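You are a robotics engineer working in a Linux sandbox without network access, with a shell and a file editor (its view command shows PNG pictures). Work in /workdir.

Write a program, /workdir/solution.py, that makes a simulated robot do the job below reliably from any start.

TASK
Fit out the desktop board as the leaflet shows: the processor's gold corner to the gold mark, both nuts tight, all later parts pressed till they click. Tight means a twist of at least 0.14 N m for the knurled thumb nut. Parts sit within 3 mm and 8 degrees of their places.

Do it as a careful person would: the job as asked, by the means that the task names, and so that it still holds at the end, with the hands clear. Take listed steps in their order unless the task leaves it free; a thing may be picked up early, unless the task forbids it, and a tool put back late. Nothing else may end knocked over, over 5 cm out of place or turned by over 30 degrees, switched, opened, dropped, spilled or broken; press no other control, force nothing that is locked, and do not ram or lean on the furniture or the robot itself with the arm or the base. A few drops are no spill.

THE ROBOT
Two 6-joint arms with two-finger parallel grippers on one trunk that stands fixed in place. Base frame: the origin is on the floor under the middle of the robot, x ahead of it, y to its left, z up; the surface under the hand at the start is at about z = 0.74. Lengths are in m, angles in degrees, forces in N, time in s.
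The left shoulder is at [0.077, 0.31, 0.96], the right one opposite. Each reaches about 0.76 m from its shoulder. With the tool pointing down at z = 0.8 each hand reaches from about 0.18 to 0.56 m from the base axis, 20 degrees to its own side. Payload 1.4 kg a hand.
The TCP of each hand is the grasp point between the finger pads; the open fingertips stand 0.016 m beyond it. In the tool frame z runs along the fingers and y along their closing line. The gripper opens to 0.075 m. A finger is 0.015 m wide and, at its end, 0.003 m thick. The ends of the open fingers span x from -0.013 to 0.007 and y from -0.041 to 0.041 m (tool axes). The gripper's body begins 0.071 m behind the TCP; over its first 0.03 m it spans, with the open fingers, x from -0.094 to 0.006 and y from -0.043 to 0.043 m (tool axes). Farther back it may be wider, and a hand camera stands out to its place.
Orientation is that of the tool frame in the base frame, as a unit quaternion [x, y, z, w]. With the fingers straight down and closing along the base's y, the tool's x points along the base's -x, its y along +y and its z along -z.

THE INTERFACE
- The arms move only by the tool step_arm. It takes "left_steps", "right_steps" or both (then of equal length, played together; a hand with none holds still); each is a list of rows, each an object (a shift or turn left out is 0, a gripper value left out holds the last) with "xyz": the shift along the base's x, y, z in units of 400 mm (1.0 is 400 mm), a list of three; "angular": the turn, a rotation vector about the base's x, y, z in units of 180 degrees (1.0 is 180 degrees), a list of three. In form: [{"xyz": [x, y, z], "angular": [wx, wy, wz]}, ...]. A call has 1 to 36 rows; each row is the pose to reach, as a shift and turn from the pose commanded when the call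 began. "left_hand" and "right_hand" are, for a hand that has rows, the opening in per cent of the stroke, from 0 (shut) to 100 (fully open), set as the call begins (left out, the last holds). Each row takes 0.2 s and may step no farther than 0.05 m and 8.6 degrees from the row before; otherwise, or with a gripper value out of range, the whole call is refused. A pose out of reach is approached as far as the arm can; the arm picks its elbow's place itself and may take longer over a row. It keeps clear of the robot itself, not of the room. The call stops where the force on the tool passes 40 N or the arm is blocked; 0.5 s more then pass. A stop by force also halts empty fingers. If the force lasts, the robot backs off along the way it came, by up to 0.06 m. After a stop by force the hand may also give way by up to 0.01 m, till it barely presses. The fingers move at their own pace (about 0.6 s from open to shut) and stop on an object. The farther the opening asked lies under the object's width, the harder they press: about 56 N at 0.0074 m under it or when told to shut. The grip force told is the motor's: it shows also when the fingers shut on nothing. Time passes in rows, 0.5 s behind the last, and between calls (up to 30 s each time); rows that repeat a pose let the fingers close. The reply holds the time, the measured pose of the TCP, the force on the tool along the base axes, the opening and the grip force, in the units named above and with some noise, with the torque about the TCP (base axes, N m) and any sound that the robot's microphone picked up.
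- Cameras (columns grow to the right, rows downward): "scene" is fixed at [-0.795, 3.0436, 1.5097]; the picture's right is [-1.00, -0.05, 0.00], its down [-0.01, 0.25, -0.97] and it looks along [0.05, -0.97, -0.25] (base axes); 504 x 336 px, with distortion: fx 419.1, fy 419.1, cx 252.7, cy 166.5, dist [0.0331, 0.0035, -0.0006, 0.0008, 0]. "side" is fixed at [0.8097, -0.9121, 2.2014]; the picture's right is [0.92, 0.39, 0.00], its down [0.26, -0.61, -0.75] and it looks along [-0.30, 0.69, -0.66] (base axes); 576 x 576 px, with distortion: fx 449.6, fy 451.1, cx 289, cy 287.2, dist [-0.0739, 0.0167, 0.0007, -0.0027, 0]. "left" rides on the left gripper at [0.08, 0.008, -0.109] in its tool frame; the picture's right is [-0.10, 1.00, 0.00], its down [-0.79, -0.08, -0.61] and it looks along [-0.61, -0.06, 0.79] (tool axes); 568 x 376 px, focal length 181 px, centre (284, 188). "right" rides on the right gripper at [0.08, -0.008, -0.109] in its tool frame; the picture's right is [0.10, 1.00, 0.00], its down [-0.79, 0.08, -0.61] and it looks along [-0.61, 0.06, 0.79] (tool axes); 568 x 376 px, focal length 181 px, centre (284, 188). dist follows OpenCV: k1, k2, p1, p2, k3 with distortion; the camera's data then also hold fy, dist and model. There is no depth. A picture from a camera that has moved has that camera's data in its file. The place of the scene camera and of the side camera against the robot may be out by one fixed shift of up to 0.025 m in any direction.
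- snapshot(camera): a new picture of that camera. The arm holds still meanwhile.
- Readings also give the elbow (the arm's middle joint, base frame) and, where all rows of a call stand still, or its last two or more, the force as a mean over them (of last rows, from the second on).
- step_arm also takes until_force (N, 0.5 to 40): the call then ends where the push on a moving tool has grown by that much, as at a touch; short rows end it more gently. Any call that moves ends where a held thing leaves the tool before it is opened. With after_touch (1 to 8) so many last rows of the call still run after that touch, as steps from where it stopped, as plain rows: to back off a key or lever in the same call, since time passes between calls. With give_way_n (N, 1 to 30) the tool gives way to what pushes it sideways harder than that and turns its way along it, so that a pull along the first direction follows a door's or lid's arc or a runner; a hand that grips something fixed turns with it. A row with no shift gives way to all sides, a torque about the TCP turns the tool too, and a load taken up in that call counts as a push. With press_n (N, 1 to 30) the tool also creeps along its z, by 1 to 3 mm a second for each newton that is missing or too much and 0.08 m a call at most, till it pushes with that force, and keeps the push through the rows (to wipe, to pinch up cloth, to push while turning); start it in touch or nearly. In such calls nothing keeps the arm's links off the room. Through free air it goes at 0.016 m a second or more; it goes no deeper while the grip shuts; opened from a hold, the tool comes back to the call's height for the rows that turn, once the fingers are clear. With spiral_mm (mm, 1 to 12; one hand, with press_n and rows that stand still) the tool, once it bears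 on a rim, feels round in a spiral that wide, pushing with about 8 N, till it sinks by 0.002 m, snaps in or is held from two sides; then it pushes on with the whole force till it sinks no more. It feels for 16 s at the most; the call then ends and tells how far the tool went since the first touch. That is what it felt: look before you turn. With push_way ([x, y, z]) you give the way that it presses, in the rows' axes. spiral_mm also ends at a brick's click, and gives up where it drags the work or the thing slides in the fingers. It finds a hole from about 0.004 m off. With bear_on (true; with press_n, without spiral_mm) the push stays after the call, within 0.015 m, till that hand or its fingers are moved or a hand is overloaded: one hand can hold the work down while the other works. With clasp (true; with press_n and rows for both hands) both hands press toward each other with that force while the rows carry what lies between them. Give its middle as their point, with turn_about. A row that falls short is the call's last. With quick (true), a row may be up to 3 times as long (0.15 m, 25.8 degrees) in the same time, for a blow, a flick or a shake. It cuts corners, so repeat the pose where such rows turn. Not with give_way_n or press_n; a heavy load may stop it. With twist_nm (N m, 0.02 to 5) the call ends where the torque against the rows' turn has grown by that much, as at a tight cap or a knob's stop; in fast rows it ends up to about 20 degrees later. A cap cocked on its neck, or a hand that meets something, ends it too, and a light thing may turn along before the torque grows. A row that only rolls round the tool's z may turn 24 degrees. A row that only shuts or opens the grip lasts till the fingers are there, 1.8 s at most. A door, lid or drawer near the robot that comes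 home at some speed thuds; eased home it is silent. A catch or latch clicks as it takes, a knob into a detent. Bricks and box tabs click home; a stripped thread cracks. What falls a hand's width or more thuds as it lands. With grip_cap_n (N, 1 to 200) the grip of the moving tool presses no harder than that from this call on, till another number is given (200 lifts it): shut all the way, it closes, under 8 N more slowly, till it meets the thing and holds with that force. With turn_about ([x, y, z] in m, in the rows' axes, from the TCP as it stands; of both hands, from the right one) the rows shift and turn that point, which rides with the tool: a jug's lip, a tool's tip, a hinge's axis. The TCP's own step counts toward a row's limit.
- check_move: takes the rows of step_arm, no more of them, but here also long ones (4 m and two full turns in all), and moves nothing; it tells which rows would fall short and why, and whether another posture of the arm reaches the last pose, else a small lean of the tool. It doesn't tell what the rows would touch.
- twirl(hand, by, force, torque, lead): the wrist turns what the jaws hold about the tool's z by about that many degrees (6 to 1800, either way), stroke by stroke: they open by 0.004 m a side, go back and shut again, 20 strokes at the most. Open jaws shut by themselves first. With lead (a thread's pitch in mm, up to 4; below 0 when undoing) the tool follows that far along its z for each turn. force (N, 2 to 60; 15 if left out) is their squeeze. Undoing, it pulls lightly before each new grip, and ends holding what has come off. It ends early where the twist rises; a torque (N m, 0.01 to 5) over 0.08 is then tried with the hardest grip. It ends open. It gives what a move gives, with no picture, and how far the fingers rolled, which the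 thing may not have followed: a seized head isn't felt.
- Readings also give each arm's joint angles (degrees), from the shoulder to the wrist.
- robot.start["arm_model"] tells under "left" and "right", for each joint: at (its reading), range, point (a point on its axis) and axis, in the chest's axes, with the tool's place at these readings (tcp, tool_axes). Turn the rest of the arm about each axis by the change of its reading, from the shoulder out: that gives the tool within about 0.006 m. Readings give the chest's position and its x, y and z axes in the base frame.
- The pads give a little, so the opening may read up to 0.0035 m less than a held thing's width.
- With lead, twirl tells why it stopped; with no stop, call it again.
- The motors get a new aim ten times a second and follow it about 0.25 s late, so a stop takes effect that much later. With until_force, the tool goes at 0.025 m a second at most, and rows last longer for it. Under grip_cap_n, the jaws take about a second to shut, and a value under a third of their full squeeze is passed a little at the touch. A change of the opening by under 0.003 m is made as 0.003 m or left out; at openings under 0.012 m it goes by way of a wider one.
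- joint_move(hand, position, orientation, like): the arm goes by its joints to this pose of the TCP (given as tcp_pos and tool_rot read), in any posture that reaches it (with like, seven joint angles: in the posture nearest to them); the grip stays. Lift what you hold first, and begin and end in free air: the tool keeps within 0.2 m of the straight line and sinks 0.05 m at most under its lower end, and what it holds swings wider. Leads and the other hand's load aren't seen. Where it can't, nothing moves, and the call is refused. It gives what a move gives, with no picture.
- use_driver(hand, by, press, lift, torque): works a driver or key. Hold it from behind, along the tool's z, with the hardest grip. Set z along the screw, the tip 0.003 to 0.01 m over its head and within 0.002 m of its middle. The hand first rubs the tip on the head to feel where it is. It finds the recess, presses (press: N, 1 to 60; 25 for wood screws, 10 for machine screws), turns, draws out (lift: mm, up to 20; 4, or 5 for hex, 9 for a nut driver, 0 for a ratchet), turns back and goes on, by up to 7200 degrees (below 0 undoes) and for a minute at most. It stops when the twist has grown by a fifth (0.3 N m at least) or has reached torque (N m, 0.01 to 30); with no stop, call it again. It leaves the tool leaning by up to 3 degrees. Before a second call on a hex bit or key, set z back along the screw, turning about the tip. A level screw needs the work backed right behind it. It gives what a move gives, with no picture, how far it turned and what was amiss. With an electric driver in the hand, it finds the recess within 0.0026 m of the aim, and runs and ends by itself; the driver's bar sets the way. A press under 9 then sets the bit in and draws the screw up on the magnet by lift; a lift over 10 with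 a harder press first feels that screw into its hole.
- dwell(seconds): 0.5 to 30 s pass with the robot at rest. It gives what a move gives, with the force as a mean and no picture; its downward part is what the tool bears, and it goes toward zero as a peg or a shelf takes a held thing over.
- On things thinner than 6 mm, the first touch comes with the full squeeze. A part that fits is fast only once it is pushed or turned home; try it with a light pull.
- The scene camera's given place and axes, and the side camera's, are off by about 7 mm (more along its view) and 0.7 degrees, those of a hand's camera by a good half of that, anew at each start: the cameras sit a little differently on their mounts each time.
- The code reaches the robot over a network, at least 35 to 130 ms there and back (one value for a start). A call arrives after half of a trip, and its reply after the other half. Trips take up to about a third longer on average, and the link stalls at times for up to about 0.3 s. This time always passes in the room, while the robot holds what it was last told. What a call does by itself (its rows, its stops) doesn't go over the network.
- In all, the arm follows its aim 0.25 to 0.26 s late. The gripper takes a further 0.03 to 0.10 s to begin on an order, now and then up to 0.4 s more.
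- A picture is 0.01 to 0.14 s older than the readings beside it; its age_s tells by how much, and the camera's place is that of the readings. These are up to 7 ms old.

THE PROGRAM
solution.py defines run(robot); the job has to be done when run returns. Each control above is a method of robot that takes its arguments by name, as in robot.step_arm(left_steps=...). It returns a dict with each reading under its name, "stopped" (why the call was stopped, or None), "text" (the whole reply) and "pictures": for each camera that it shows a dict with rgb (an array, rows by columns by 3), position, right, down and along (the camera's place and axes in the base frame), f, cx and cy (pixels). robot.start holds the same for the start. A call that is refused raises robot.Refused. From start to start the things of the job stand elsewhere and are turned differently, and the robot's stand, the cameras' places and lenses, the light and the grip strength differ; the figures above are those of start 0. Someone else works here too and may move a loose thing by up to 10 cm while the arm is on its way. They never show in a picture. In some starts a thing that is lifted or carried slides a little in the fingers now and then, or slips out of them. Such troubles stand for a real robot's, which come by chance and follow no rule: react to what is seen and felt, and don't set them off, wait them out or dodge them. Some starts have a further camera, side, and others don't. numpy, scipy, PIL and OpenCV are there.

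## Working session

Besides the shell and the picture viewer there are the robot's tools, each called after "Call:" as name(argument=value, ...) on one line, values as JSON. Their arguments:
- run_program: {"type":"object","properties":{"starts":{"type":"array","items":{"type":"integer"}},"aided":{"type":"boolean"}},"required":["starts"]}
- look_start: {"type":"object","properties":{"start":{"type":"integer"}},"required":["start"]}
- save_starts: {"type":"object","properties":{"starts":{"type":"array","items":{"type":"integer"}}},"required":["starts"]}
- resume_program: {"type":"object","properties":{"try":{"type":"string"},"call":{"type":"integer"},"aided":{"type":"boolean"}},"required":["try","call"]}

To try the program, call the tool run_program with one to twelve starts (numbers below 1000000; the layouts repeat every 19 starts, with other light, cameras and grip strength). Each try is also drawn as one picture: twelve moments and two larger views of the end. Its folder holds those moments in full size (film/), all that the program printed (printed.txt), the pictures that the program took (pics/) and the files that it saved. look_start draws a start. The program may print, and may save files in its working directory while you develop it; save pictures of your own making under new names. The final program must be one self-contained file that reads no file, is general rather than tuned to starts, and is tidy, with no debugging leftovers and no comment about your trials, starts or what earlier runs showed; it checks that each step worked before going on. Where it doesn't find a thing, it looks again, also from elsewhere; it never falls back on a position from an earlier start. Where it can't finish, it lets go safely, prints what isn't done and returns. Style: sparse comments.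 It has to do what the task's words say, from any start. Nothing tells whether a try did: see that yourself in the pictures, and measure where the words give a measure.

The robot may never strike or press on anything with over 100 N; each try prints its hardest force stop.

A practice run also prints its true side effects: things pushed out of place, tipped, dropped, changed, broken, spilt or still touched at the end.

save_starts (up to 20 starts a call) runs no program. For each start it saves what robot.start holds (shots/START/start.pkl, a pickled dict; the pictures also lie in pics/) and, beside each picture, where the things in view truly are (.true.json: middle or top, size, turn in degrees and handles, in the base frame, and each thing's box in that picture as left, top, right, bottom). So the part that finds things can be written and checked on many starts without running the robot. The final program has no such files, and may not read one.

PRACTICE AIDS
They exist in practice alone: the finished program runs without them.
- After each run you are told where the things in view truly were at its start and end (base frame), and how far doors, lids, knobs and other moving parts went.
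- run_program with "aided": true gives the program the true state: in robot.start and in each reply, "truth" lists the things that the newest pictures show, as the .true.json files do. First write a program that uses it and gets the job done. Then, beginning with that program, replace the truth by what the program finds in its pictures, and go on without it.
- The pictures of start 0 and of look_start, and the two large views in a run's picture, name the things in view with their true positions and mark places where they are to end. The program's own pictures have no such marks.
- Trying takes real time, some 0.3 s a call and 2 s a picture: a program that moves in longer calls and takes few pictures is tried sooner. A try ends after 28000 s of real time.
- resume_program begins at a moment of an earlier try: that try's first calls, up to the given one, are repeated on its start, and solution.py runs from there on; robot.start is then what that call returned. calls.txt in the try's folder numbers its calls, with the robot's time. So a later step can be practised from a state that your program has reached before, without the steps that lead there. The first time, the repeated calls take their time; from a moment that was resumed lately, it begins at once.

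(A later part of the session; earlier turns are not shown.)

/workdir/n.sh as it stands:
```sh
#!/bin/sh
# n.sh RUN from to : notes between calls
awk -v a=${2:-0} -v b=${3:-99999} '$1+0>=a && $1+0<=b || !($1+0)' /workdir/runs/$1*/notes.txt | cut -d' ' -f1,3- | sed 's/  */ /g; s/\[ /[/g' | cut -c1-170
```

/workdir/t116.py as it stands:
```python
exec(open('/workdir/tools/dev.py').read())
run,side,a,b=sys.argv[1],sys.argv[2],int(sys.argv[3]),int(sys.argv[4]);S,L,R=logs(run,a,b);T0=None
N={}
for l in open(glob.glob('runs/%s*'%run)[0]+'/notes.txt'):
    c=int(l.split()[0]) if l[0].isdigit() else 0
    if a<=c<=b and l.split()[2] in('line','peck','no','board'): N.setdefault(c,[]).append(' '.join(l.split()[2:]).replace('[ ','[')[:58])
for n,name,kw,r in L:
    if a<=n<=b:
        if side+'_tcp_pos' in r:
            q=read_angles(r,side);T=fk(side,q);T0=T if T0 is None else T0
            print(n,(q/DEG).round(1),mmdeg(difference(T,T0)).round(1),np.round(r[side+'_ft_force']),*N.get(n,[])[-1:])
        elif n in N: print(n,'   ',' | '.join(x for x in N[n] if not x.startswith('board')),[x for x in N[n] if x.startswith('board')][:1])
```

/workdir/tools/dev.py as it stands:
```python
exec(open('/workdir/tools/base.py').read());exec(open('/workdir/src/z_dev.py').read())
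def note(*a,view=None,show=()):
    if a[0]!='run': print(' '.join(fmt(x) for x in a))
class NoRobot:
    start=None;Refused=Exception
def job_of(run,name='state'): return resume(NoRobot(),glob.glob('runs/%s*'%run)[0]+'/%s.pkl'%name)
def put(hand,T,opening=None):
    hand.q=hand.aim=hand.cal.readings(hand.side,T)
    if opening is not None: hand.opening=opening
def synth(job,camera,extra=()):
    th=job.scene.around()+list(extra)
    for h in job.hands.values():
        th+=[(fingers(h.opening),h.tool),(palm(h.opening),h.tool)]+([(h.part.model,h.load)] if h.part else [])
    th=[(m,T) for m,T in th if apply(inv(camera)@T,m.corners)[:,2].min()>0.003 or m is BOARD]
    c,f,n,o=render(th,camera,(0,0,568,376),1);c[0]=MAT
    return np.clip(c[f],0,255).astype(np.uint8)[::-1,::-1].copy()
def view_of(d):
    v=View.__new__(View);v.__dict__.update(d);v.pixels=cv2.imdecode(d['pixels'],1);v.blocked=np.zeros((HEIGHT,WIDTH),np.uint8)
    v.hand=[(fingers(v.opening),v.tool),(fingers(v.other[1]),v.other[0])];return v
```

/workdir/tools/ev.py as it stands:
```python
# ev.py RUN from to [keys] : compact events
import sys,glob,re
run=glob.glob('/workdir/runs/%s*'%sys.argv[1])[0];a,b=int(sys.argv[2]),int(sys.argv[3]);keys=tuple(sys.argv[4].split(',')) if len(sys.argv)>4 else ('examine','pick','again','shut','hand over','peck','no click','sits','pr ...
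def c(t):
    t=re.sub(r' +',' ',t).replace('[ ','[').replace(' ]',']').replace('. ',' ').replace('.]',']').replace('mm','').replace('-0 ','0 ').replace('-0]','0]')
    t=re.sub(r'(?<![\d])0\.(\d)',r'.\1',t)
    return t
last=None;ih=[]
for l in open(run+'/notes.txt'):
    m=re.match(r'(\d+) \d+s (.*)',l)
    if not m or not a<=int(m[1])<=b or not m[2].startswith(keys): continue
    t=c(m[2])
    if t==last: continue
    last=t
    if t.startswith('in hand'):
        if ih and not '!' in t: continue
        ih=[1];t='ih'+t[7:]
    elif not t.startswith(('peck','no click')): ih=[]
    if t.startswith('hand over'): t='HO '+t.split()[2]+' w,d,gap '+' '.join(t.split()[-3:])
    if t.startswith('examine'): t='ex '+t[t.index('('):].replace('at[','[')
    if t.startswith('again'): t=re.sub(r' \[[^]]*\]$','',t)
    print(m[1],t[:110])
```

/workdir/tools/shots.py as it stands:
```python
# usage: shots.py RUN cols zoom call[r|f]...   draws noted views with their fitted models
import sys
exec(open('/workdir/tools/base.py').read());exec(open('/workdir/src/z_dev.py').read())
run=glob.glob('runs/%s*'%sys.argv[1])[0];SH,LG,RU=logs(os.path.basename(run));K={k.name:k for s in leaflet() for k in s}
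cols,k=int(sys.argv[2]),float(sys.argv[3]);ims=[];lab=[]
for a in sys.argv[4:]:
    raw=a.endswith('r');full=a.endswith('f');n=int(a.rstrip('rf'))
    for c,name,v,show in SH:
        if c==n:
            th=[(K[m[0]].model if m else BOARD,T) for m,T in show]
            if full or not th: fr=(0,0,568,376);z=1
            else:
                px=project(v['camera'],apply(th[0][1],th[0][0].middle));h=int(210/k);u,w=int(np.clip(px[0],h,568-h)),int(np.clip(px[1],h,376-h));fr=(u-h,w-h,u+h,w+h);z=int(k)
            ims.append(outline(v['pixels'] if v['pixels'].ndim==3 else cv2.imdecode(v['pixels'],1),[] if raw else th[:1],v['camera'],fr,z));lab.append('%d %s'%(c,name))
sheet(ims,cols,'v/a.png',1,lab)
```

```bash
cd /workdir && ./n.sh 046_start87 56 135 | grep -v "^[0-9]* board" | cut -c1-150; python3 t116.py 046_start87 right 62 95 | cut -c1-130
```

```text
57 in hand 0.85/0.88/0.8 [1. 0.2 0.3 -0.1 0.8 0.3]
57 next [0.43] 0.43 False False
58 watch at[556 95 822] z[0.41 -0.4 -0.82] y[-0.07 0.88 -0.46]
61 in hand 0.85/0.80/0.8 [1.4 0.4 -0.2 -0.5 1.5 -0.3]
61 in hand 0.85/0.80/0.8 [1.4 0.4 -0.2 -0.5 1.5 -0.3]
62 line up [-0.8 -0.6]mm 2.8mm 0.00
64 in hand 0.83/0.79/0.9 [1.4 0.2 -0.1 0.2 1.7 -0.2]
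64 in hand 0.83/0.79/0.9 [1.4 0.2 -0.1 0.2 1.7 -0.2]
64 line up [0.3 -2.8]mm 2.7mm 0.00
65 line up [0.1 0.7]mm 3.9mm 0.00
67 in hand 0.81/0.69/0.8 [1.5 0.3 -0.4 0.5 0.6 0.2]
67 in hand 0.81/0.69/0.8 [1.5 0.3 -0.4 0.5 0.6 0.2]
67 line up [-0. 0.6]mm 4.5mm 0.00
67 line up [-0. 0.6]mm 4.5mm 0.00
72 in hand 0.90/0.81/0.8 [1.6 0.4 -0.3 0.3 0.3 0.2]
72 in hand 0.90/0.81/0.8 [1.6 0.4 -0.3 0.3 0.3 0.2]
72 peck 2.7mm [2.2 0.6 4.3 -2.9 -0.4 -0.6] 6.2mm E(0 2 1 t3/3)
75 line up [0.4 -0.9]mm 7.0mm 0.00
77 in hand 0.84/0.83/0.9 [1.6 0.4 -0. -0.4 2.4 -0.5]
77 in hand 0.84/0.83/0.9 [1.6 0.4 -0. -0.4 2.4 -0.5]
77 line up [0.6 -1. ]mm 6.9mm 0.2mm
78 line up [-1.5 -0.3]mm 2.0mm 0.00
79 line up [-1. 0.2]mm 2.8mm 0.00
81 in hand 0.86/0.76/0.8 [1.5 0.3 -0.4 0.4 -0.3 0.2]
81 in hand 0.86/0.76/0.8 [1.5 0.3 -0.4 0.4 -0.3 0.2]
81 line up [-1. 0.3]mm 2.5mm 0.1mm
82 line up [-0.4 0.3]mm 7.6mm 0.00
84 in hand 0.89/0.78/0.8 [1.4 0.3 -0.2 -0.6 1.4 -0.1]
84 in hand 0.89/0.78/0.8 [1.4 0.3 -0.2 -0.6 1.4 -0.1]
84 line up [-0.6 -0. ]mm 8.3mm 0.1mm
85 line up [0.3 1. ]mm 5.4mm 0.00
87 in hand 0.84/0.72/0.8 [1.4 0.2 -0.2 0.2 1.3 0.1]
87 in hand 0.84/0.72/0.8 [1.4 0.2 -0.2 0.2 1.3 0.1]
87 line up [0.5 1.1]mm 5.0mm 0.00
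88 line up [-0.8 -0.2]mm 4.7mm 0.00
90 in hand 0.87/0.76/0.9 [1.6 0.1 -0.5 0.3 1.4 0.1]
90 in hand 0.87/0.76/0.9 [1.6 0.1 -0.5 0.3 1.4 0.1]
90 line up [-1.1 0. ]mm 5.0mm 0.00
90 line up [-1.1 0. ]mm 5.0mm 0.00
95 in hand 0.88/0.74/0.8 [1.8 0.3 -0.1 0.7 0.8 0.4]
95 in hand 0.88/0.74/0.8 [1.8 0.3 -0.1 0.7 0.8 0.4]
95 peck 2.4mm [1.6 -0.1 4.3 -2.3 -0.1 -0.7] 6.0mm E(1 3 1 t2/3)
98 line up [0.5 -1.2]mm 5.0mm 0.00
99 line up [-0.4 0.7]mm 6.2mm 0.00
101 in hand 0.83/0.75/0.8 [1.5 0.2 -0.4 -0.4 1.7 0. ]
101 in hand 0.83/0.75/0.8 [1.5 0.2 -0.4 -0.4 1.7 0. ]
101 line up [-0.4 0.3]mm 6.6mm 0.00
101 line up [-0.4 0.3]mm 6.6mm 0.00
106 in hand 0.87/0.80/0.8 [1.8 0.3 -0.1 0.5 0.8 0.1]
106 in hand 0.87/0.80/0.8 [1.8 0.3 -0.1 0.5 0.8 0.1]
106 peck 2.9mm [4.2 -0. 4.4 -2.6 -1.5 -0.1] 5.9mm E(0 3 1 t3/4)
109 line up [0.2 -0.9]mm 5.6mm 0.00
111 in hand 0.85/0.80/0.9 [1.9 0.2 -0.5 -0.1 2.1 -0.4]
111 in hand 0.85/0.80/0.9 [1.9 0.2 -0.5 -0.1 2.1 -0.4]
111 line up [-0.2 -1.1]mm 6.1mm 0.00
112 line up [-0.2 0.3]mm 4.2mm 0.00
114 in hand 0.84/0.70/0.8 [1.4 0.2 -0.5 0.8 -0.2 0.2]
114 in hand 0.84/0.70/0.8 [1.4 0.2 -0.5 0.8 -0.2 0.2]
114 line up [0.1 -0.1]mm 3.4mm 0.0mm
114 line up [0.1 -0.1]mm 3.4mm 0.0mm
119 in hand 0.85/0.76/0.8 [1.7 -0.1 -0.7 0.3 -0.1 0.1]
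119 in hand 0.85/0.76/0.8 [1.7 -0.1 -0.7 0.3 -0.1 0.1]
119 peck 2.1mm [0.6 0.7 4.1 -3.5 -0.2 -0.4] 5.7mm E(-0 3 1 t3/3)
122 line up [1.1 -1.3]mm 6.8mm 0.00
123 line up [-0.8 -0.6]mm 6.2mm 0.00
125 in hand 0.93/0.84/0.8 [1.9 0.4 -0.4 -0.4 2.2 -0.5]
125 in hand 0.93/0.84/0.8 [1.9 0.4 -0.4 -0.4 2.2 -0.5]
125 line up [-0.4 -0.6]mm 7.4mm 0.2mm
126 line up [-1. -0.9]mm 3.0mm 0.00
127 line up [-0.1 -0.3]mm 3.5mm 0.00
129 in hand 0.80/0.74/0.8 [1.9 0.4 0. 0. 1.9 -0. ]
129 in hand 0.80/0.74/0.8 [1.9 0.4 0. 0. 1.9 -0. ]
129 line up [0.3 0.1]mm 2.0mm 0.00
129 line up [0.3 0.1]mm 2.0mm 0.00
134 in hand 0.81/0.69/0.8 [1.8 0.4 -0.1 0.6 2.4 -0.5]
134 in hand 0.81/0.69/0.8 [1.8 0.4 -0.1 0.6 2.4 -0.5]
134 peck 1.8mm [1.1 -1.1 3.7 -0.5 0.3 0.6] 5.7mm E(0 3 1 t1/2)
62 [ 15.4  72.9 -45.5  55.5  27.7 105.2] [0. 0. 0. 0. 0. 0.] [ 5. -1.  5.] line up [-0.8 -0.6]mm 2.8mm 0.00
63      ['board 0.84 365 [-0.2 1.8 2. 0.1 -0.2 0.2] 1']
64     line up [0.3 -2.8]mm 2.7mm 0.00 ['board 0.76 332 [-0.9 -0.7 0.3 0.1 -0. 0. ] 1']
65 [ 15.9  71.7 -43.4  53.5  27.3 105.7] [-0.1  3.7  1.2 -0.1 -1.  -0. ] [-0. -1.  4.] line up [0.1 0.7]mm 3.9mm 0.00
66      ['board 0.83 359 [-0.2 1.7 1.5 0. -0.2 0.2] 1']
67     line up [-0. 0.6]mm 4.5mm 0.00 | line up [-0. 0.6]mm 4.5mm 0.00 ['board 0.75 325 [-0.5 -1.1 0.8 0. -0.1 -0.1] 1']
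68 [ 15.8  71.7 -43.4  53.5  27.3 105.7] [ 0.2  3.1  1.2 -0.1 -1.  -0.1] [-1.  0.  6.]
69 [ 15.9  71.8 -43.5  53.6  26.2 105.8] [ 0.7  1.4 -1.2 -1.2 -1.1 -0.3] [-6. -1.  8.]
70 [ 16.   71.9 -43.4  53.6  25.1 106. ] [ 0.9 -0.  -4.2 -2.2 -1.2 -0.5] [-1. -1. 14.]
71      ['board 0.82 355 [0.1 -2.5 -2.8 -0.6 0.1 -0.1] 1']
72     peck 2.7mm [2.2 0.6 4.3 -2.9 -0.4 -0.6] 6.2mm E(0 2 1 t3/3 ['board 0.73 316 [-0.3 -1. 0.4 0. -0.1 -0. ] 1']
73 [ 16.   71.8 -43.6  53.7  25.4 106. ] [ 1.3  1.1 -1.7 -1.9 -1.3 -0.4] [-7. -1.  3.]
74 [ 15.9  70.8 -43.6  54.4  25.2 106. ] [ 2.7 -0.3  6.7 -2.  -1.7 -0.6] [-0.  0. -4.]
75 [ 15.3  71.4 -42.4  52.3  28.9 105. ] [ 1.1  1.8  3.6  1.6 -1.4  0.2] [ 1. -1.  6.] line up [0.4 -0.9]mm 7.0mm 0.00
76      ['board 0.80 349 [-0.3 2. 1.4 -0.1 -0.2 0.1] 1']
77     line up [0.6 -1. ]mm 6.9mm 0.2mm ['board 0.73 317 [-0.4 -0.9 0.6 0.1 -0.1 -0. ] 1']
78 [ 16.   72.2 -44.3  54.9  26.6 105.7] [-2.4  2.8 -1.  -1.  -0.2  0. ] [-3. -2.  4.] line up [-1.5 -0.3]mm 2.0mm 0.00
79 [ 16.   72.5 -45.1  55.3  26.8 105.5] [-1.6  3.3 -0.2 -0.8 -0.3  0.2] [2. 1. 4.] line up [-1. 0.2]mm 2.8mm 0.00
80      ['board 0.81 354 [-0.2 1.8 2.1 0. -0.2 0.2] 1']
81     line up [-1. 0.3]mm 2.5mm 0.1mm ['board 0.74 322 [-0.3 -0.7 0.7 0.1 -0. -0. ] 1']
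82 [ 15.3  71.  -41.7  51.7  29.2 105. ] [ 0.6  3.1  4.7  2.  -1.6  0.4] [-3. -1.  5.] line up [-0.4 0.3]mm 7.6mm 0.00
83      ['board 0.85 370 [-0.2 2. 1.3 -0.1 -0.2 0.2] 1']
84     line up [-0.6 -0. ]mm 8.3mm 0.1mm ['board 0.69 302 [-0.4 -0.7 0.5 0. -0. 0. ] 1']
85 [ 15.7  73.2 -46.4  55.6  27.9 104.9] [ 0.8  4.2  1.9  0.3 -0.6  0.6] [-5. -2.  4.] line up [0.3 1. ]mm 5.4mm 0.00
86      ['board 0.85 369 [-0.3 1.9 1.7 0. -0.2 0.2] 1']
87     line up [0.5 1.1]mm 5.0mm 0.00 ['board 0.73 317 [-0.2 -0.7 0.5 -0. -0.1 0.1] 1']
88 [ 15.7  71.2 -42.2  52.7  27.7 105.7] [-0.8  2.9  1.7  0.3 -1.  -0.1] [ 6. -1.  6.] line up [-0.8 -0.2]mm 4.7mm 0.00
89      ['board 0.83 361 [-0.2 1.7 1.6 0. -0.1 0.1] 1']
90     line up [-1.1 0. ]mm 5.0mm 0.00 | line up [-1.1 0. ]mm 5.0mm 0.00 ['board 0.74 322 [-0.3 -0.7 0.5 -0. -0. 0.1] 1']
91 [ 15.7  71.2 -42.3  52.8  27.6 105.7] [-0.6  2.7  1.5  0.2 -1.  -0.1] [-4. -3.  4.]
92 [ 15.7  71.3 -42.3  52.8  26.6 105.7] [ 0.1  0.5 -1.  -0.7 -1.2 -0.3] [-1. -0.  8.]
93 [ 15.9  71.4 -42.3  52.9  25.1 106. ] [ 0.4 -1.  -4.6 -2.2 -1.3 -0.6] [-4. -0. 14.]
94      ['board 0.83 362 [0.1 -2.6 -3. -0.6 0. -0.1] 1']
95     peck 2.4mm [1.6 -0.1 4.3 -2.3 -0.1 -0.7] 6.0mm E(1 3 1 t2/ ['board 0.75 327 [-0. -1.1 0.2 -0. -0.1 -0. ] 1']
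```

```bash
cd /workdir && python3 tools/ev.py 046_start87 130 390 'peck,!!,lay' | cut -c1-100; python3 tools/shots.py 046_start87 4 5 67 72 2>&1 | tail -2
```

```text
134 peck 1.8 [1.1 -1.1 3.7 -.5 .3 .6] 5.7 E(0 3 1 t1/2)
145 peck 2.2 [2.5 1.1 4.2 -2.9 -.6 -.7] 6.0 E(0 2 1 t3/3)
155 peck 2.5 [2.2 -.3 3.9 -1.7 -1.4 -.4] 5.4 E(0 2 1 t2/3)
169 peck 2.3 [3 -.3 4 -.9 -.7 -.1] 6.1 E(0 2 1 t1/2)
190 peck 3.0 [3 .6 4.3 -2.9 -.7 -.5] 6.0 E(0 2 1 t3/3)
201 peck 2.5 [1.7 -2.9 3.7 -.8 -.9 -.4] 4.4 E(0 2 1 t1/2)
213 peck 3.3 [4.2 .5 4.2 -2.8 -1.2 -.4] 5.8 E(0 2 1 t3/3)
229 peck 3.1 [.1 .9 4 -4.2 -.3 -.2] 5.7 E(0 2 1 t4/3)
249 peck 3.1 [3.6 -2.5 3.7 -1.7 -1.9 -.1] 4.9 E(0 2 1 t3/3)
262 peck 3.8 [2.7 2.1 4.5 -2.6 -.9 -.6] 6.4 E(1 2 1 t3/2)
267 !! stopped in row 10 (right hand): the force on the tool passed its limit at 40 N (the readings 
286 peck 2.6 [-1.9 -.2 3.3 .9 -.2 .1] 5.6 E(0 2 0 t1/2)
303 peck 2.9 [5.4 -1.1 3.8 .2 .3 -2] 4.7 E(0 2 1 t0/0)
330 peck 1.7 [.4 .6 3 -4.3 -.4 -.2] 4.8 E(0 3 1 t4/1)
343 peck 1.3 [.2 -2 3.5 -2.3 .7 -.3] 4.3 E(0 2 2 t2/2)
356 peck 2.1 [4.1 1.3 3.7 -2.7 .6 .3] 5.5 E(0 2 1 t3/1)
381 lay down at[436 -234 745] z[0 0 1] y[0 1 0] at[433 -232 753] z[.01 -.02 1] y[0 1 .02]
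```

View /workdir/v/a.png

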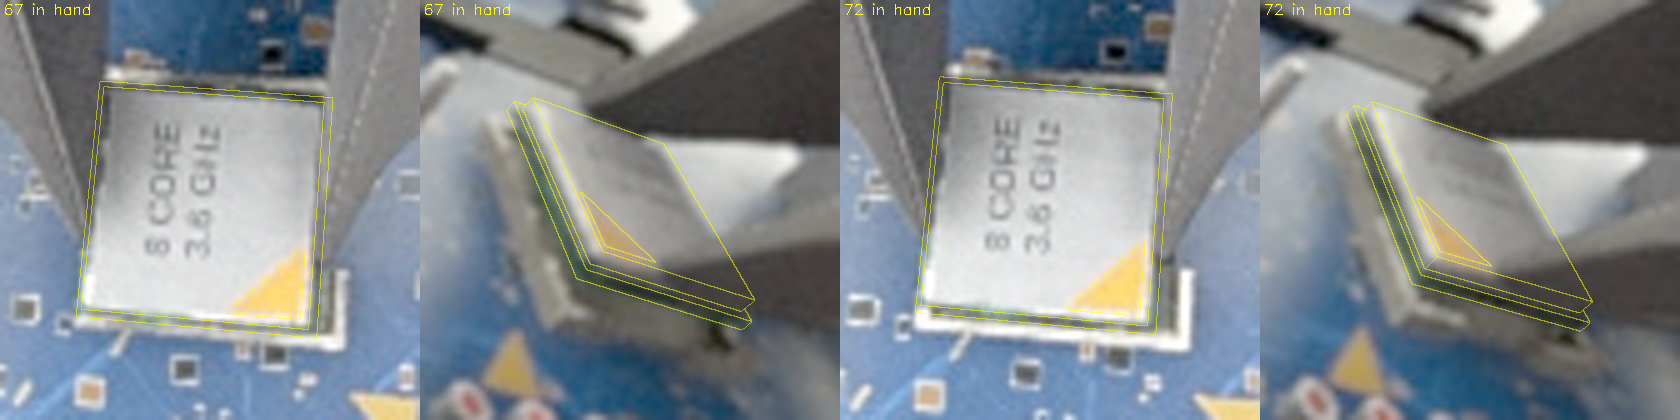

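```bash
cd /workdir && python3 tools/ev.py 046_start86 1137 1385 'pick,hand over,peck,no click,!!,next,push' | cut -c1-110; python3 t116.py 046_start86 left 1180 1205 | grep -v "^[0-9]*   " | cut -c1-120
```

```text
1140 pick security module left at[532 264 762] z[.39 .19 -.9] y[-.45 .9 0] 18.0 34.0 10.8
1147 next [inf] 7.90 True False
1149 HO left w,d,gap 18.0 12.0 [5.6]
1160 next [1.12] 1.12 False False
1188 peck 4.1 [.4 1 6 .3 .7 .3] 17.1 E?
1198 peck 2.8 [-.3 -.1 4.9 -.2 -.3 .6] 15.8 E?
1214 peck 4.0 [2.8 -1.2 3.6 .9 -.9 .5] 14.9 E?
1228 peck 2.8 [-.1 -.1 4.6 -.3 -.7 .5] 15.4 E?
1242 peck 2.9 [-.2 .1 5.1 .3 -.2 1.2] 16.0 E?
1255 peck 4.3 [3 2.3 6.1 .3 -.4 -.1] 17.5 E?
1271 peck 3.0 [.1 -.9 4.3 0 -.4 .2] 15.1 E?
1287 peck 4.2 [1.5 -.2 6.4 .3 -.1 -.5] 17.6 E?
1291 next [1.15] 1.15 False False
1305 peck 2.7 [.2 -.1 4.6 .2 1.3 .1] 15.4 E?
1318 peck 4.0 [.2 -1.8 6.1 -.2 -.6 -.2] 16.8 E?
1329 peck 3.9 [3.7 1.5 5.7 .3 .7 -.3] 16.7 E?
1339 peck 2.8 [-.6 .7 5.2 -.3 -.3 .3] 16.0 E?
1349 peck 3.9 [3.5 -.9 5.7 .4 -.5 -1.1] 17.2 E?
1359 peck 3.9 [2 .1 5 0 -.5 .1] 15.6 E?
1375 peck 2.9 [1.1 -1.5 3.1 1.2 -2.5 0] 14.2 E?
1376 push 17 [-10.3 -6.1 11] 0
1377 !! heard: snap | stopped in row 4 (right hand): the arm was blocked
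1379 push 24 [-3.6 -2 4.1] 1
1181 [ -5.8  65.7 -41.5  27.7 -26.2 -19.8] [0. 0. 0. 0. 0. 0.] [-9.  1.  1.] line up [0.9 0.7]mm 3.6mm 0.00
1184 [ -5.8  65.7 -41.5  27.7 -26.2 -19.8] [ 0.1 -0.1  0.   0.  -0.  -0. ] [-8.  2.  1.]
1185 [ -5.7  65.7 -41.6  27.7 -26.2 -19.8] [ 0.3  0.1  0.1 -0.  -0.1  0. ] [-8.  0.  2.]
1186 [ -5.7  65.8 -41.6  27.6 -26.3 -19.8] [ 0.3 -0.   0.1 -0.1 -0.1 -0. ] [-8.  1.  2.]
1189 [ -5.7  65.8 -41.6  27.6 -26.3 -19.8] [ 0.3 -0.1  0.1 -0.1 -0.1 -0.1] [-8.  0.  1.]
1190 [ -5.7  65.8 -41.6  27.6 -26.3 -19.8] [ 0.4 -0.1 -0.  -0.1 -0.1 -0. ] [-7.  1.  1.]
1191 [ -5.7  65.8 -41.7  27.6 -26.3 -19.8] [ 0.5 -0.2  0.  -0.1 -0.1 -0.1] [-7.  1.  1.] line up [-0.1 -0.2]mm 2.0mm 0.0
1194 [ -5.7  65.9 -41.7  27.6 -26.3 -19.9] [ 0.5 -0.3 -0.1 -0.1 -0.   0. ] [-7.  0.  2.]
1195 [ -5.7  65.9 -41.7  27.6 -26.3 -19.9] [ 0.6 -0.3 -0.1 -0.1 -0.1  0. ] [-8.  1.  1.]
1196 [ -5.8  65.9 -41.7  27.6 -26.3 -19.9] [ 0.6 -0.4 -0.1 -0.1 -0.1  0. ] [-7.  1.  1.]
1199 [ -5.8  65.9 -41.8  27.6 -26.3 -19.9] [ 0.7 -0.5 -0.4 -0.1 -0.1 -0. ] [-6.  0.  1.]
1200 [ -5.8  65.9 -41.8  27.6 -26.3 -19.9] [ 0.7 -0.5 -0.5 -0.1 -0.1 -0. ] [-7.  1.  1.]
1201 [ -5.8  66.  -41.8  27.6 -26.3 -19.9] [ 0.8 -0.6 -0.5 -0.1 -0.1 -0. ] [-6.  1.  0.] line up [0.4 -0.8]mm 4.6mm 0.00
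1204 [ -5.8  66.  -41.8  27.6 -26.3 -19.9] [ 0.8 -0.7 -0.6 -0.1 -0.1 -0. ] [-6.  0.  1.] line up [-0.5 0. ]mm 4.0mm 0.00
```

```bash
cd /workdir && python3 t116.py 046_start86 right 1180 1228 | grep -v "^[0-9]*   " | cut -c1-150;  python3 tools/shots.py 046_start86 4 8 1183 1188 1198 1375 2>&1 | tail -2; grep -n "def security" -A3 src/c_models.py; grep -n "def slot" -A8 src/c_models.py
```

```text
1181 [ 32.   69.6 -46.   30.8 -23.   30.2] [0. 0. 0. 0. 0. 0.] [2. 2. 2.] line up [0.9 0.7]mm 3.6mm 0.00
1184 [ 32.   69.7 -46.   30.8 -23.   30.2] [-0.9  0.1 -1.6 -0.1  0.2  0.1] [-8. -5.  2.]
1185 [ 32.1  69.7 -45.8  30.7 -22.9  30.2] [-1.5  0.6 -2.7 -0.1  0.3  0.2] [5. 5. 8.]
1186 [ 32.1  69.8 -45.7  30.6 -22.7  30.2] [-2.3  0.6 -5.  -0.1  0.5  0.3] [ 0.  1. 15.]
1189 [ 32.1  69.7 -45.9  30.7 -23.   30.1] [-1.1  0.5 -2.2 -0.2  0.2  0.2] [-4. -2.  4.]
1190 [ 32.3  69.3 -47.7  33.1 -22.6  29.8] [-2.5  2.9  8.5 -0.2  0.5  0.8] [ 0. -1.  0.]
1191 [ 32.1  68.5 -43.2  28.5 -23.6  30. ] [-0.9 -1.  -1.  -0.2 -0.7 -0.1] [0. 1. 2.] line up [-0.1 -0.2]mm 2.0mm 0.00
1194 [ 32.2  68.6 -43.3  28.5 -23.6  29.9] [-1.3 -1.  -2.4 -0.4 -0.6  0. ] [-9. -7.  3.]
1195 [ 32.2  68.6 -43.1  28.6 -23.3  29.9] [-2.7 -0.2 -3.8 -0.3 -0.3  0.3] [2. 2. 6.]
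1196 [ 32.2  68.6 -42.5  28.  -23.3  29.5] [-3.4 -0.3 -6.2 -0.5 -0.3  0.6] [-4. -1. 13.]
1199 [ 32.3  68.4 -42.7  28.  -23.5  29.4] [-2.7  0.  -3.5 -0.6 -0.6  0.6] [-3. -1.  4.]
1200 [ 32.5  68.2 -45.1  30.9 -23.2  29.3] [-3.5  3.2  7.9 -0.6 -0.3  1.1] [-2. -2. -1.]
1201 [ 31.9  68.6 -44.2  29.1 -23.3  30.3] [ 1.2 -1.4  1.7  0.2 -0.8 -0.3] [0. 1. 3.] line up [0.4 -0.8]mm 4.6mm 0.00
1204 [ 32.1  68.6 -44.2  29.3 -23.4  29.7] [-0.4  0.1  1.7 -0.3 -0.7  0.3] [1. 1. 3.] line up [-0.5 0. ]mm 4.0mm 0.00
1207 [ 31.9  68.2 -43.6  28.7 -22.9  29.9] [ 1.  -0.8  3.2  0.4 -0.8  0.2] [1. 1. 3.] line up [-0. -0.1]mm 5.9mm 0.00
1210 [ 31.9  68.6 -43.6  28.7 -23.   29.8] [-0.3 -1.4 -1.5  0.  -0.4  0.2] [-11.  -7.   2.]
1211 [ 32.   68.7 -43.5  28.6 -22.9  29.8] [-1.1 -0.4 -2.6  0.  -0.3  0.4] [-2. -1.  6.]
1212 [ 32.   68.8 -43.3  28.3 -22.7  29.8] [-1.7  0.3 -4.8  0.1 -0.2  0.5] [-5. -4. 14.]
1215 [ 32.   68.6 -43.3  28.2 -23.   29.8] [-0.2  0.1 -1.9  0.2 -0.7  0.3] [5. 4. 4.]
1216 [ 32.2  68.  -44.2  30.2 -23.   29.8] [-2.5  0.9  6.6 -0.1 -0.3  0.5] [-2. -2.  0.]
1217 [ 32.2  68.7 -44.9  31.  -23.1  30.6] [-4.2  0.5  1.6 -0.1  0.4 -0.1] [0. 2. 3.] line up [-0.8 0.1]mm 3.5mm 0.00
1220 [ 32.2  68.3 -42.9  27.8 -23.7  29.6] [-0.2 -0.2 -0.3 -0.3 -1.1  0.2] [-1.  0.  3.] line up [1.3 -0.2]mm 3.9mm 0.00
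1221 [ 32.3  68.4 -42.7  27.9 -24.   29.8] [-1.1 -0.6 -1.8 -0.5 -1.1 -0. ] [-1.  0.  2.] line up [0.9 -0.5]mm 2.4mm 0.00
1224 [ 32.3  68.4 -42.8  27.9 -24.   29.7] [-1.4 -0.3 -2.3 -0.6 -1.   0.1] [-11.  -7.   2.]
1225 [ 32.4  68.5 -42.6  28.  -23.7  29.7] [-2.9  0.5 -4.  -0.6 -0.7  0.3] [3. 2. 6.]
1226 [ 32.4  68.7 -42.5  27.8 -23.7  29.5] [-3.4  0.3 -6.5 -0.8 -0.6  0.5] [-4. -1. 15.]
152:def security():
153-    return module(8, 18, 24, 14, (110, 70, 150))
154-
155-
25:def slot(at, outer, height, colour, wall=2.3):
26-    return [box(*outer, (0, height), colour, at),
27-            box(*np.subtract(outer, 2 * wall), (0, height + 0.03), np.multiply(colour, 0.3), at, False)]
28-
29-
30-def board_solids():
31-    solids = [box(244, 244, (-1.6, 0), BLUE), box(255, 255, (-14, -8.7), BLACK), box(23, 299, (-14, -10.5), BLACK)]
32-    solids += [disc((0, y), 9, (-11, -7.2), WHITE) for y in (-139.7, 139.7)]
33-    solids += [disc((x, y), 6, (0, 1.5), SILVER, hard=False) for x in (-116, 116) for y in (-116, 116)]
```

View /workdir/v/a.png

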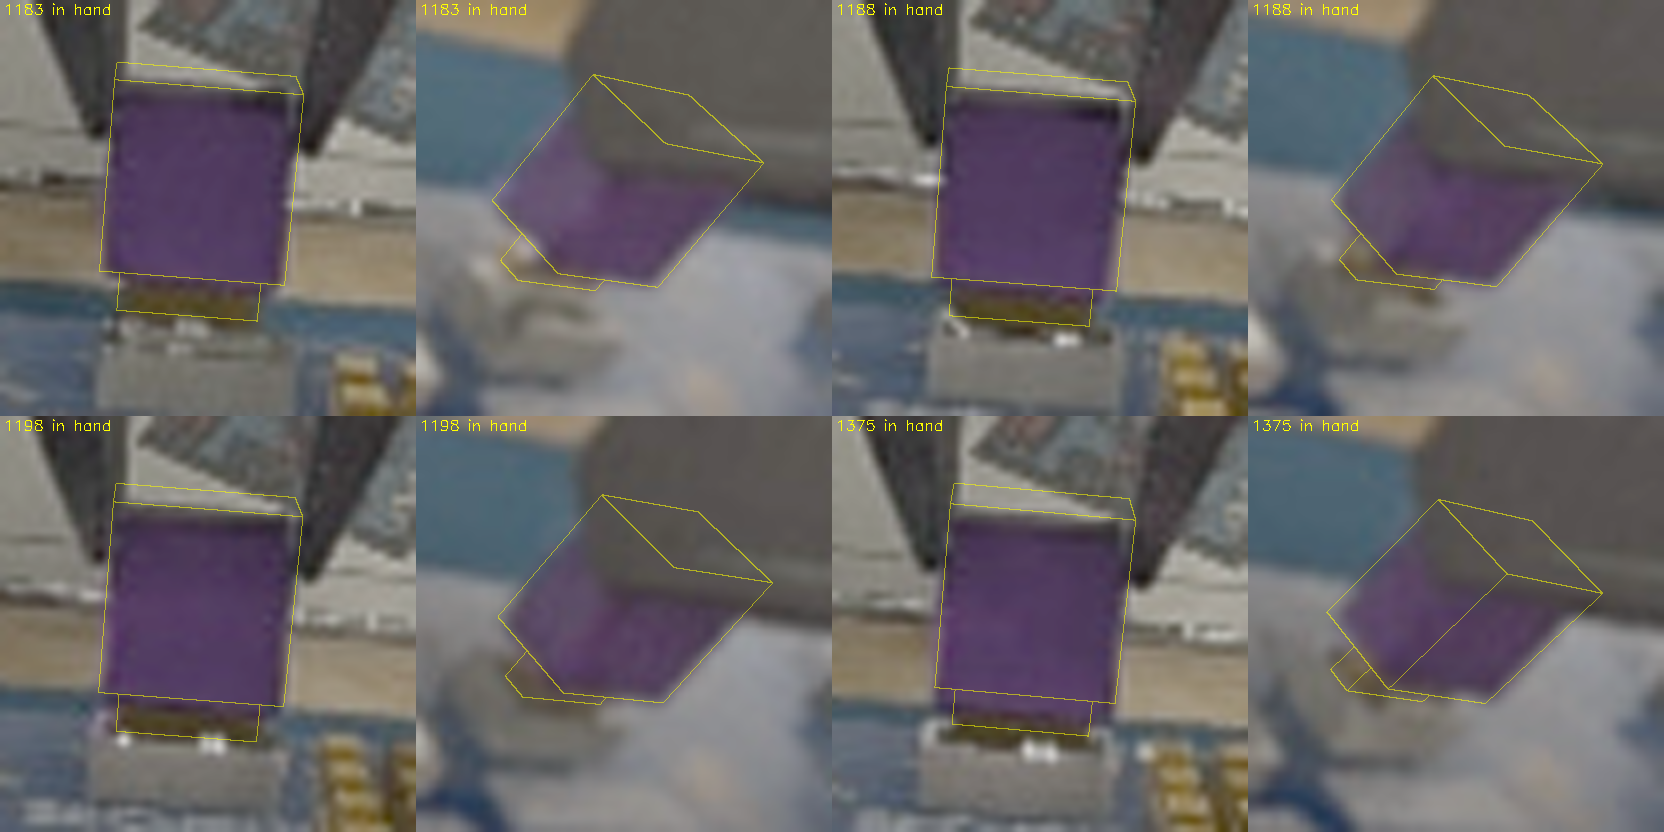

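```bash
cd /workdir && python3 tools/ev.py 046_start87 1599 1822 'pick,hand over,peck,no click,!! heard,sits,pressed' | cut -c1-100; echo; python3 tools/ev.py 046_start86 545 740 'examine,pick,again,shut,hand over,peck,no click,!!,sits,pressed,lay,next,arrive,refind' | cut -c1-110
```

```text
1602 pick memory stick left at[330 295 775] z[.5 .04 -.87] y[-.07 1 0] 7.0 23.0 24.4
1627 peck 2.5 [1.9 -2.1 6.4 -2.1 1.7 .6] 5.0 E(0 1 1 t3/3)
1647 peck 2.6 [2.2 -1 5.3 .8 .9 .5] 5.0 E(0 1 -1 t1/2)
1661 peck -.7 [1.8 -.5 1 -1.7 .5 .5] 3.3 E(1 2 0 t2/1)
1670 no click None [1.6 -1.1 2.2 -.1 1.6 .3] 1.4 E(1 2 0 t2/2)
1674 sits .98/.87/1.0 [-.2 -.6 1 2 .6 .2] E(0 1 0 t2/3)
1693 pressed left at[563 85 807] z[.39 -.17 -.91] y[.39 .92 0] False
1694 sits .92/.83/.6! [6.1 -2.6 -1.4 6.9 -3.3 2.5] E(5 -2 -3 t8/6)
1697 sits 1.08/.79/1.0 [.4 -.1 2.5 4.9 -4.1 .7] E(-1 1 1 t6/6)
1715 pressed left at[563 84 806] z[.39 -.17 -.91] y[.39 .92 0] False
1716 sits .69/.67/.6 [.8 1.2 2.5 7.2 -1.7 .9] E(0 2 1 t7/6)
1719 pick memory stick left at[601 79 795] z[.55 .08 -.83] y[-.01 1 .09] 7.0 15.0 20.0
1750 peck 3.7 [1.5 -1 5.5 -.6 1.9 -.3] 9.8 E(0 2 0 t2/2)
1766 peck 3.8 [2.4 -.8 5.7 -.3 1.3 -.2] 9.8 E(1 2 0 t1/1)
1776 peck 3.6 [1.8 -.2 5.4 -.3 .3 0] 9.8 E(0 2 0 t0/1)
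1787 peck -.3 [.2 -.2 3.7 -1 3.4 -.1] 9.1 E(0 2 1 t4/3)
1796 no click None [.7 0 4 1.4 2.9 -.5] 6.4 E(1 1 0 t3/4)
1813 peck -.5 [.9 1 .8 .9 .3 -.2] 7.2 E(0 2 0 t1/1)
1816 !! heard: snap | stopped in row 4 (left hand): the arm was blocked

548 ex ((.80 .98 .52) (.66 .76 .38) (.30 .26 .51) (.18 .48 .38)) [684 273 740] z[.01 -.01 1] y[-.88 .48 .01] E
548 pick square heat sink left at[690 269 761] z[.61 -.34 -.72] y[.48 .88 0] 36.0 52.0 12.0
551 again .44/.57/1.0 [3 -.8 1.7 -.5 -.3 -2.8] E(1 2 2 t0/0)
552 arrive [5.6 -4.9 -.4]
554 again .66/.78/1.0! [4.7 -.6 2.4 -.6 -1 .6] E(2 2 3 t1/0)
555 arrive [-3.2 1.4 -.3]
557 again .63/.75/1.0! [4.8 -2.8 2.7 -.8 -1.4 .2] E(2 0 3 t1/0)
558 arrive [.7 .8 .9]
559 shut 35.2 [36] 52
561 next [inf] 2.95 False True
563 lay down at[486 115 745] z[0 0 1] y[-1 .07 0] at[481 115 747] z[.02 -.01 1] y[-1 .07 .02]
568 ex ((.95 .95 .95) (.65 .60 .76) (.29 .42 .73)) [478 116 745] z[0 0 1] y[-1 .06 -.01] E(-1 0 1 t0/0)
568 pick square heat sink left at[479 138 766] z[-.03 -.58 -.82] y[1 -.06 .01] 36.0 52.0 13.8
571 again .79/.94/1.0 [.1 .1 .3 -.2 .2 -.2] E(-1 0 1 t0/0)
572 arrive [.7 -4.3 2.1]
574 again .70/.94/1.0 [1.2 1.8 0 0 .1 .2] E(0 2 1 t0/0)
575 arrive [.2 -2.2 .6]
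576 shut 35.2 [36] 52
578 next [4.93] 4.93 False False
598 peck -1.3 [-.1 -.8 -.8 -1.3 -1.6 .2] .6 E(-1 1 -1 t2/2)
600 !! stopped in row 5 (left hand): the arm was blocked (hand on something outside)
604 !! stopped in row 4 (left hand): the arm was blocked (hand on something outside)
610 no click None [-.1 -.2 .9 -1.1 -.8 -.5] .3 E(-1 1 1 t1/1)
614 sits .71/.87/.9 [.6 -.4 1.1 0 -1.3 -.3] E(0 1 1 t1/0)
622 !! heard: snap
624 pressed right at[565 -39 787] z[.45 .23 -.87] y[-.46 .89 0] True
627 ex ((.57 .83 .84) (.53 .32 .76) (.45 .51 .71) (.51 .50 .74)) [549 -480 746] z[.97 -.22 .01] y[-.22 -.97 -.
627 pick long heat sink right at[555 -483 760] z[.35 -.03 -.94] y[.22 .97 .05] 56.0 72.0 14.0
630 again .67/.83/1.0 [.8 -.1 .4 -1.3 .1 .8] E(0 0 0 t90/90)
631 arrive [5.8 .2 .9]
633 again .70/.85/1.0 [1.2 -1.5 .9 -1.2 .1 1] E(1 -1 0 t90/90)
634 arrive [-.4 -1 .1]
635 shut 55.2 [56] 52
637 next [inf] 3.37 False True
639 lay down at[347 -394 752] z[.02 -1 0] y[-1 -.02 0] at[345 -395 761] z[.02 -1 -.01] y[-1 -.02 .01]
644 ex ((.42 .79 .75) (.29 .77 .67) (.31 .31 .64) (.24 .19 .60)) [345 -386 751] z[.07 -.99 .13] y[-1 -.06 .05]
647 ex ((.48 .50 .68) (.35 .37 .74) (.30 .48 .66) (.37 .42 .57)) [353 -388 752] z[.1 -1 .01] y[-1 -.1 -.01] E(
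647 pick long heat sink right at[352 -400 764] z[.1 0 -1] y[-.1 1 -.01] 24.0 40.0 14.5
650 again .38/.46/1.0 [1 -.6 1.8 -.2 .7 -.8] E(8 1 -3 t89/56)
653 ex ((.49 .66 .64) (.26 .55 .80) (.28 .39 .68) (.36 .53 .59)) [348 -403 745] z[.02 .05 1] y[-1 -.09 .02] E(
653 pick long heat sink right at[347 -402 769] z[-.02 -.05 -1] y[-.09 .99 -.05] 14.0 30.0 19.7
655 again .41/.49/1.0 [.5 .6 -.7 -.2 .3 .3] E(2 0 -1 t3/56)
658 ex ((.26 .75 .81) (.36 .53 .69) (.23 .54 .71) (.34 .58 .64)) [348 -387 752] z[.11 -.99 .05] y[-.99 -.1 .04
660 ex ((.55 .73 .75) (.60 .69 .66) (.39 .42 .61) (.34 .42 .65)) [348 -386 750] z[.13 -.97 .18] y[-.99 -.15 -.
660 pick long heat sink right at[351 -410 768] z[-.02 .49 -.87] y[.99 .15 .06] 56.0 72.0 15.4
663 again .61/.84/1.0 [-1.1 2.1 -.2 -.4 -.2 0] E(1 1 -4 t79/64)
664 arrive [2.4 .5 -4.6]
666 again .56/.84/1.0 [-.2 2.6 0 -.3 0 -.2] E(1 2 -4 t79/64)
667 arrive [2 -.4 -3.6]
669 again .53/.82/1.0 [-.1 2.8 -.1 -.4 -.3 -.5] E(1 2 -4 t79/64)
670 arrive [3.3 0 -.8]
672 again .56/.84/1.0 [-.5 2.9 -.1 -.4 0 -.3] E(1 2 -4 t79/64)
673 arrive [1.4 .6 -3.8]
677 ex ((.23 .72 .85) (.28 .45 .75) (.30 .59 .61) (.31 .66 .66)) [349 -383 752] z[.15 -.99 .04] y[-.99 -.15 .0
679 ex ((.48 .67 .86) (.40 .34 .78) (.32 .37 .71) (.37 .29 .65)) [346 -384 750] z[.11 -.98 .14] y[-.99 -.11 -.
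679 refind at[652 -122 747] z[-.99 -.15 0] y[-.15 .99 0]
682 ex () () ()
686 refind at[320 -104 747] z[1 -.05 0] y[-.05 -1 0]
688 ex ((.56 .80 .86) (.51 .67 .70) (.36 .36 .77) (.33 .55 .62)) [345 -109 747] z[-.96 -.29 .01] y[-.29 .96 .0
688 pick long heat sink left at[336 -123 758] z[.09 -.31 -.95] y[.96 .29 -.01] 24.0 40.0 16.3
691 again .82/.81/1.0! [2.2 4.6 -.2 -1.8 -.3 1.8] E(3 3 0 t89/90)
692 arrive [-.6 -.4 -.7]
693 shut 23.2 [24] 52
695 next [inf] 3.61 True False
697 HO left w,d,gap 14.0 22.0 [6.5]
699 again .82/.75/1.0! [.2 -4.2 .8 -1.3 .3 1.2] E(1 -3 0 t37/37)
700 arrive [.6 -3.6 .1]
702 again .78/.77/1.0! [.6 -4.3 2.1 -1.7 .4 1.2] E(1 -3 0 t36/37)
703 arrive [.2 1.3 -.9]
704 shut 13.2 [14] 52
708 next [6.2] 6.2 False False
732 peck 1.7 [-.1 -.5 -.5 .1 -.1 -.2] 6.4 E(-1 0 -1 t0/2)
734 !! heard: snap
```

```bash
cd /workdir && python3 tools/pics.py 046_start86 2 644r 647r; grep -n "def rack_solids" -A12 src/c_models.py; grep -n "^def box" -A6 src/b_render.py src/c_models.py
```

```text
63:def rack_solids():
64-    solids = [box(318, 212, (0, 5), PINK)] + [box(150, 20, (5, 11), PINK, (-75, y)) for y in (34, 80)]
65-    for at, size, length in FOAMS.values():
66-        solids += [box(*size, (5, 11), PINK, at), box(2.8, length, (5, 11.03), SLIT, at, False)]
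67-    return solids
68-
69-
70-RACK, PAD = Model(rack_solids()), Model([box(150, 212, (0, 5), PINK)])
71-TRUNK = [box(260, 900, (0, 1000), BLACK), box(385, 490, (0, 1050), BLACK)]
72-LEAFLET = Model([box((-8, 150), 430, (0, 12), WHITE), box((2, 150), 430, (0, 300), WHITE)])
73-
74-
75-def processor():
src/b_render.py:42:def box(x, y, z, colour, at=(0, 0), hard=True):
src/b_render.py-43-    """Each extent is a pair of bounds, or one size about the middle."""
src/b_render.py-44-    (x0, x1), (y0, y1) = np.add(span(x), at[0]), np.add(span(y), at[1])
src/b_render.py-45-    return prism([(x0, y0), (x1, y0), (x1, y1), (x0, y1)], 2, z, colour, hard)
src/b_render.py-46-
src/b_render.py-47-
src/b_render.py-48-def disc(at, diameter, extent, colour, axis=2, hard=True, sides=12):
```

View /workdir/v/a.png

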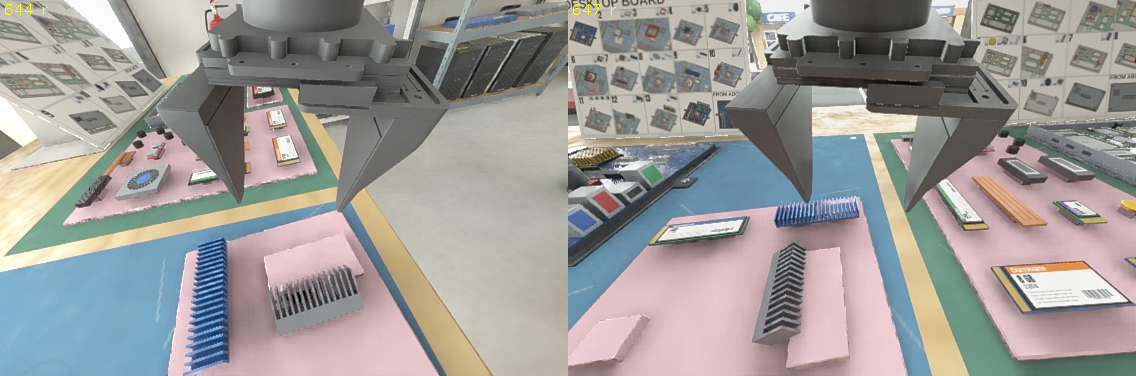

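```bash
cd /workdir && grep -n "^def drive\|^def socket_frame\|^def drive_sink" -A4 src/c_models.py | cut -c1-170; grep -n "sink(\|push(\|press(\|relax(" src/*.py | grep -v "def \|_sink" | cut -c1-190
```

```text
80:def socket_frame():
81-    return [box((s * 23.5, s * 37), 58, (0, 8), RED) for s in (1, -1)] + [
82-        box(47, (s * 23.5, s * 29), (0, 8), RED) for s in (1, -1)]
83-
84-
--
126:def drive():
127-    return [box(22, 80, (0, 2), (40, 90, 55)), box(21, (35, 40), (0, 2.05), GOLD, hard=False),
128-            box(18.3, (-36.4, 32.2), (2, 3.5), (215, 215, 215)), box((5.4, 9.15), (-36.4, 32.2), (2, 3.53), (40, 80, 150), hard=False)]
129-
130-
131:def drive_sink():
132-    return [box(22, 80, (0, 11), (42, 66, 116))]
133-
134-
135-def memory():
src/m_hand.py:213:                    self.push(8, point, q)
src/o_pick.py:178:            hand.push(DRAG_FORCE, point, hand.sink(0.003, point))
src/o_pick.py:183:            hand.relax(apply(hand.tool, ANCHOR))
src/o_pick.py:248:        hand.sink(hand.load[2, 3] - T[2, 3] + 0.001, T[:3, 3])
src/p_seat.py:92:            touch = hand.sink(hand.load[2, 3] - point[2] - depth + 0.001, point)
src/p_seat.py:94:            hand.push(5, point, touch)
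src/p_seat.py:95:            hand.push(10, point, home)
src/p_seat.py:98:                hand.press((17, 24, 31), point, home, clicks)
src/p_seat.py:99:            hand.relax(point)
src/p_seat.py:158:        home = hand.sink(hand.tool[2, 3] - T[2, 3], point)
src/p_seat.py:159:        hand.push(8, point, home)
src/p_seat.py:160:        hand.press((17, 25, 32, 38, 44), point, home, clicks)
src/p_seat.py:161:        hand.relax(point)
```

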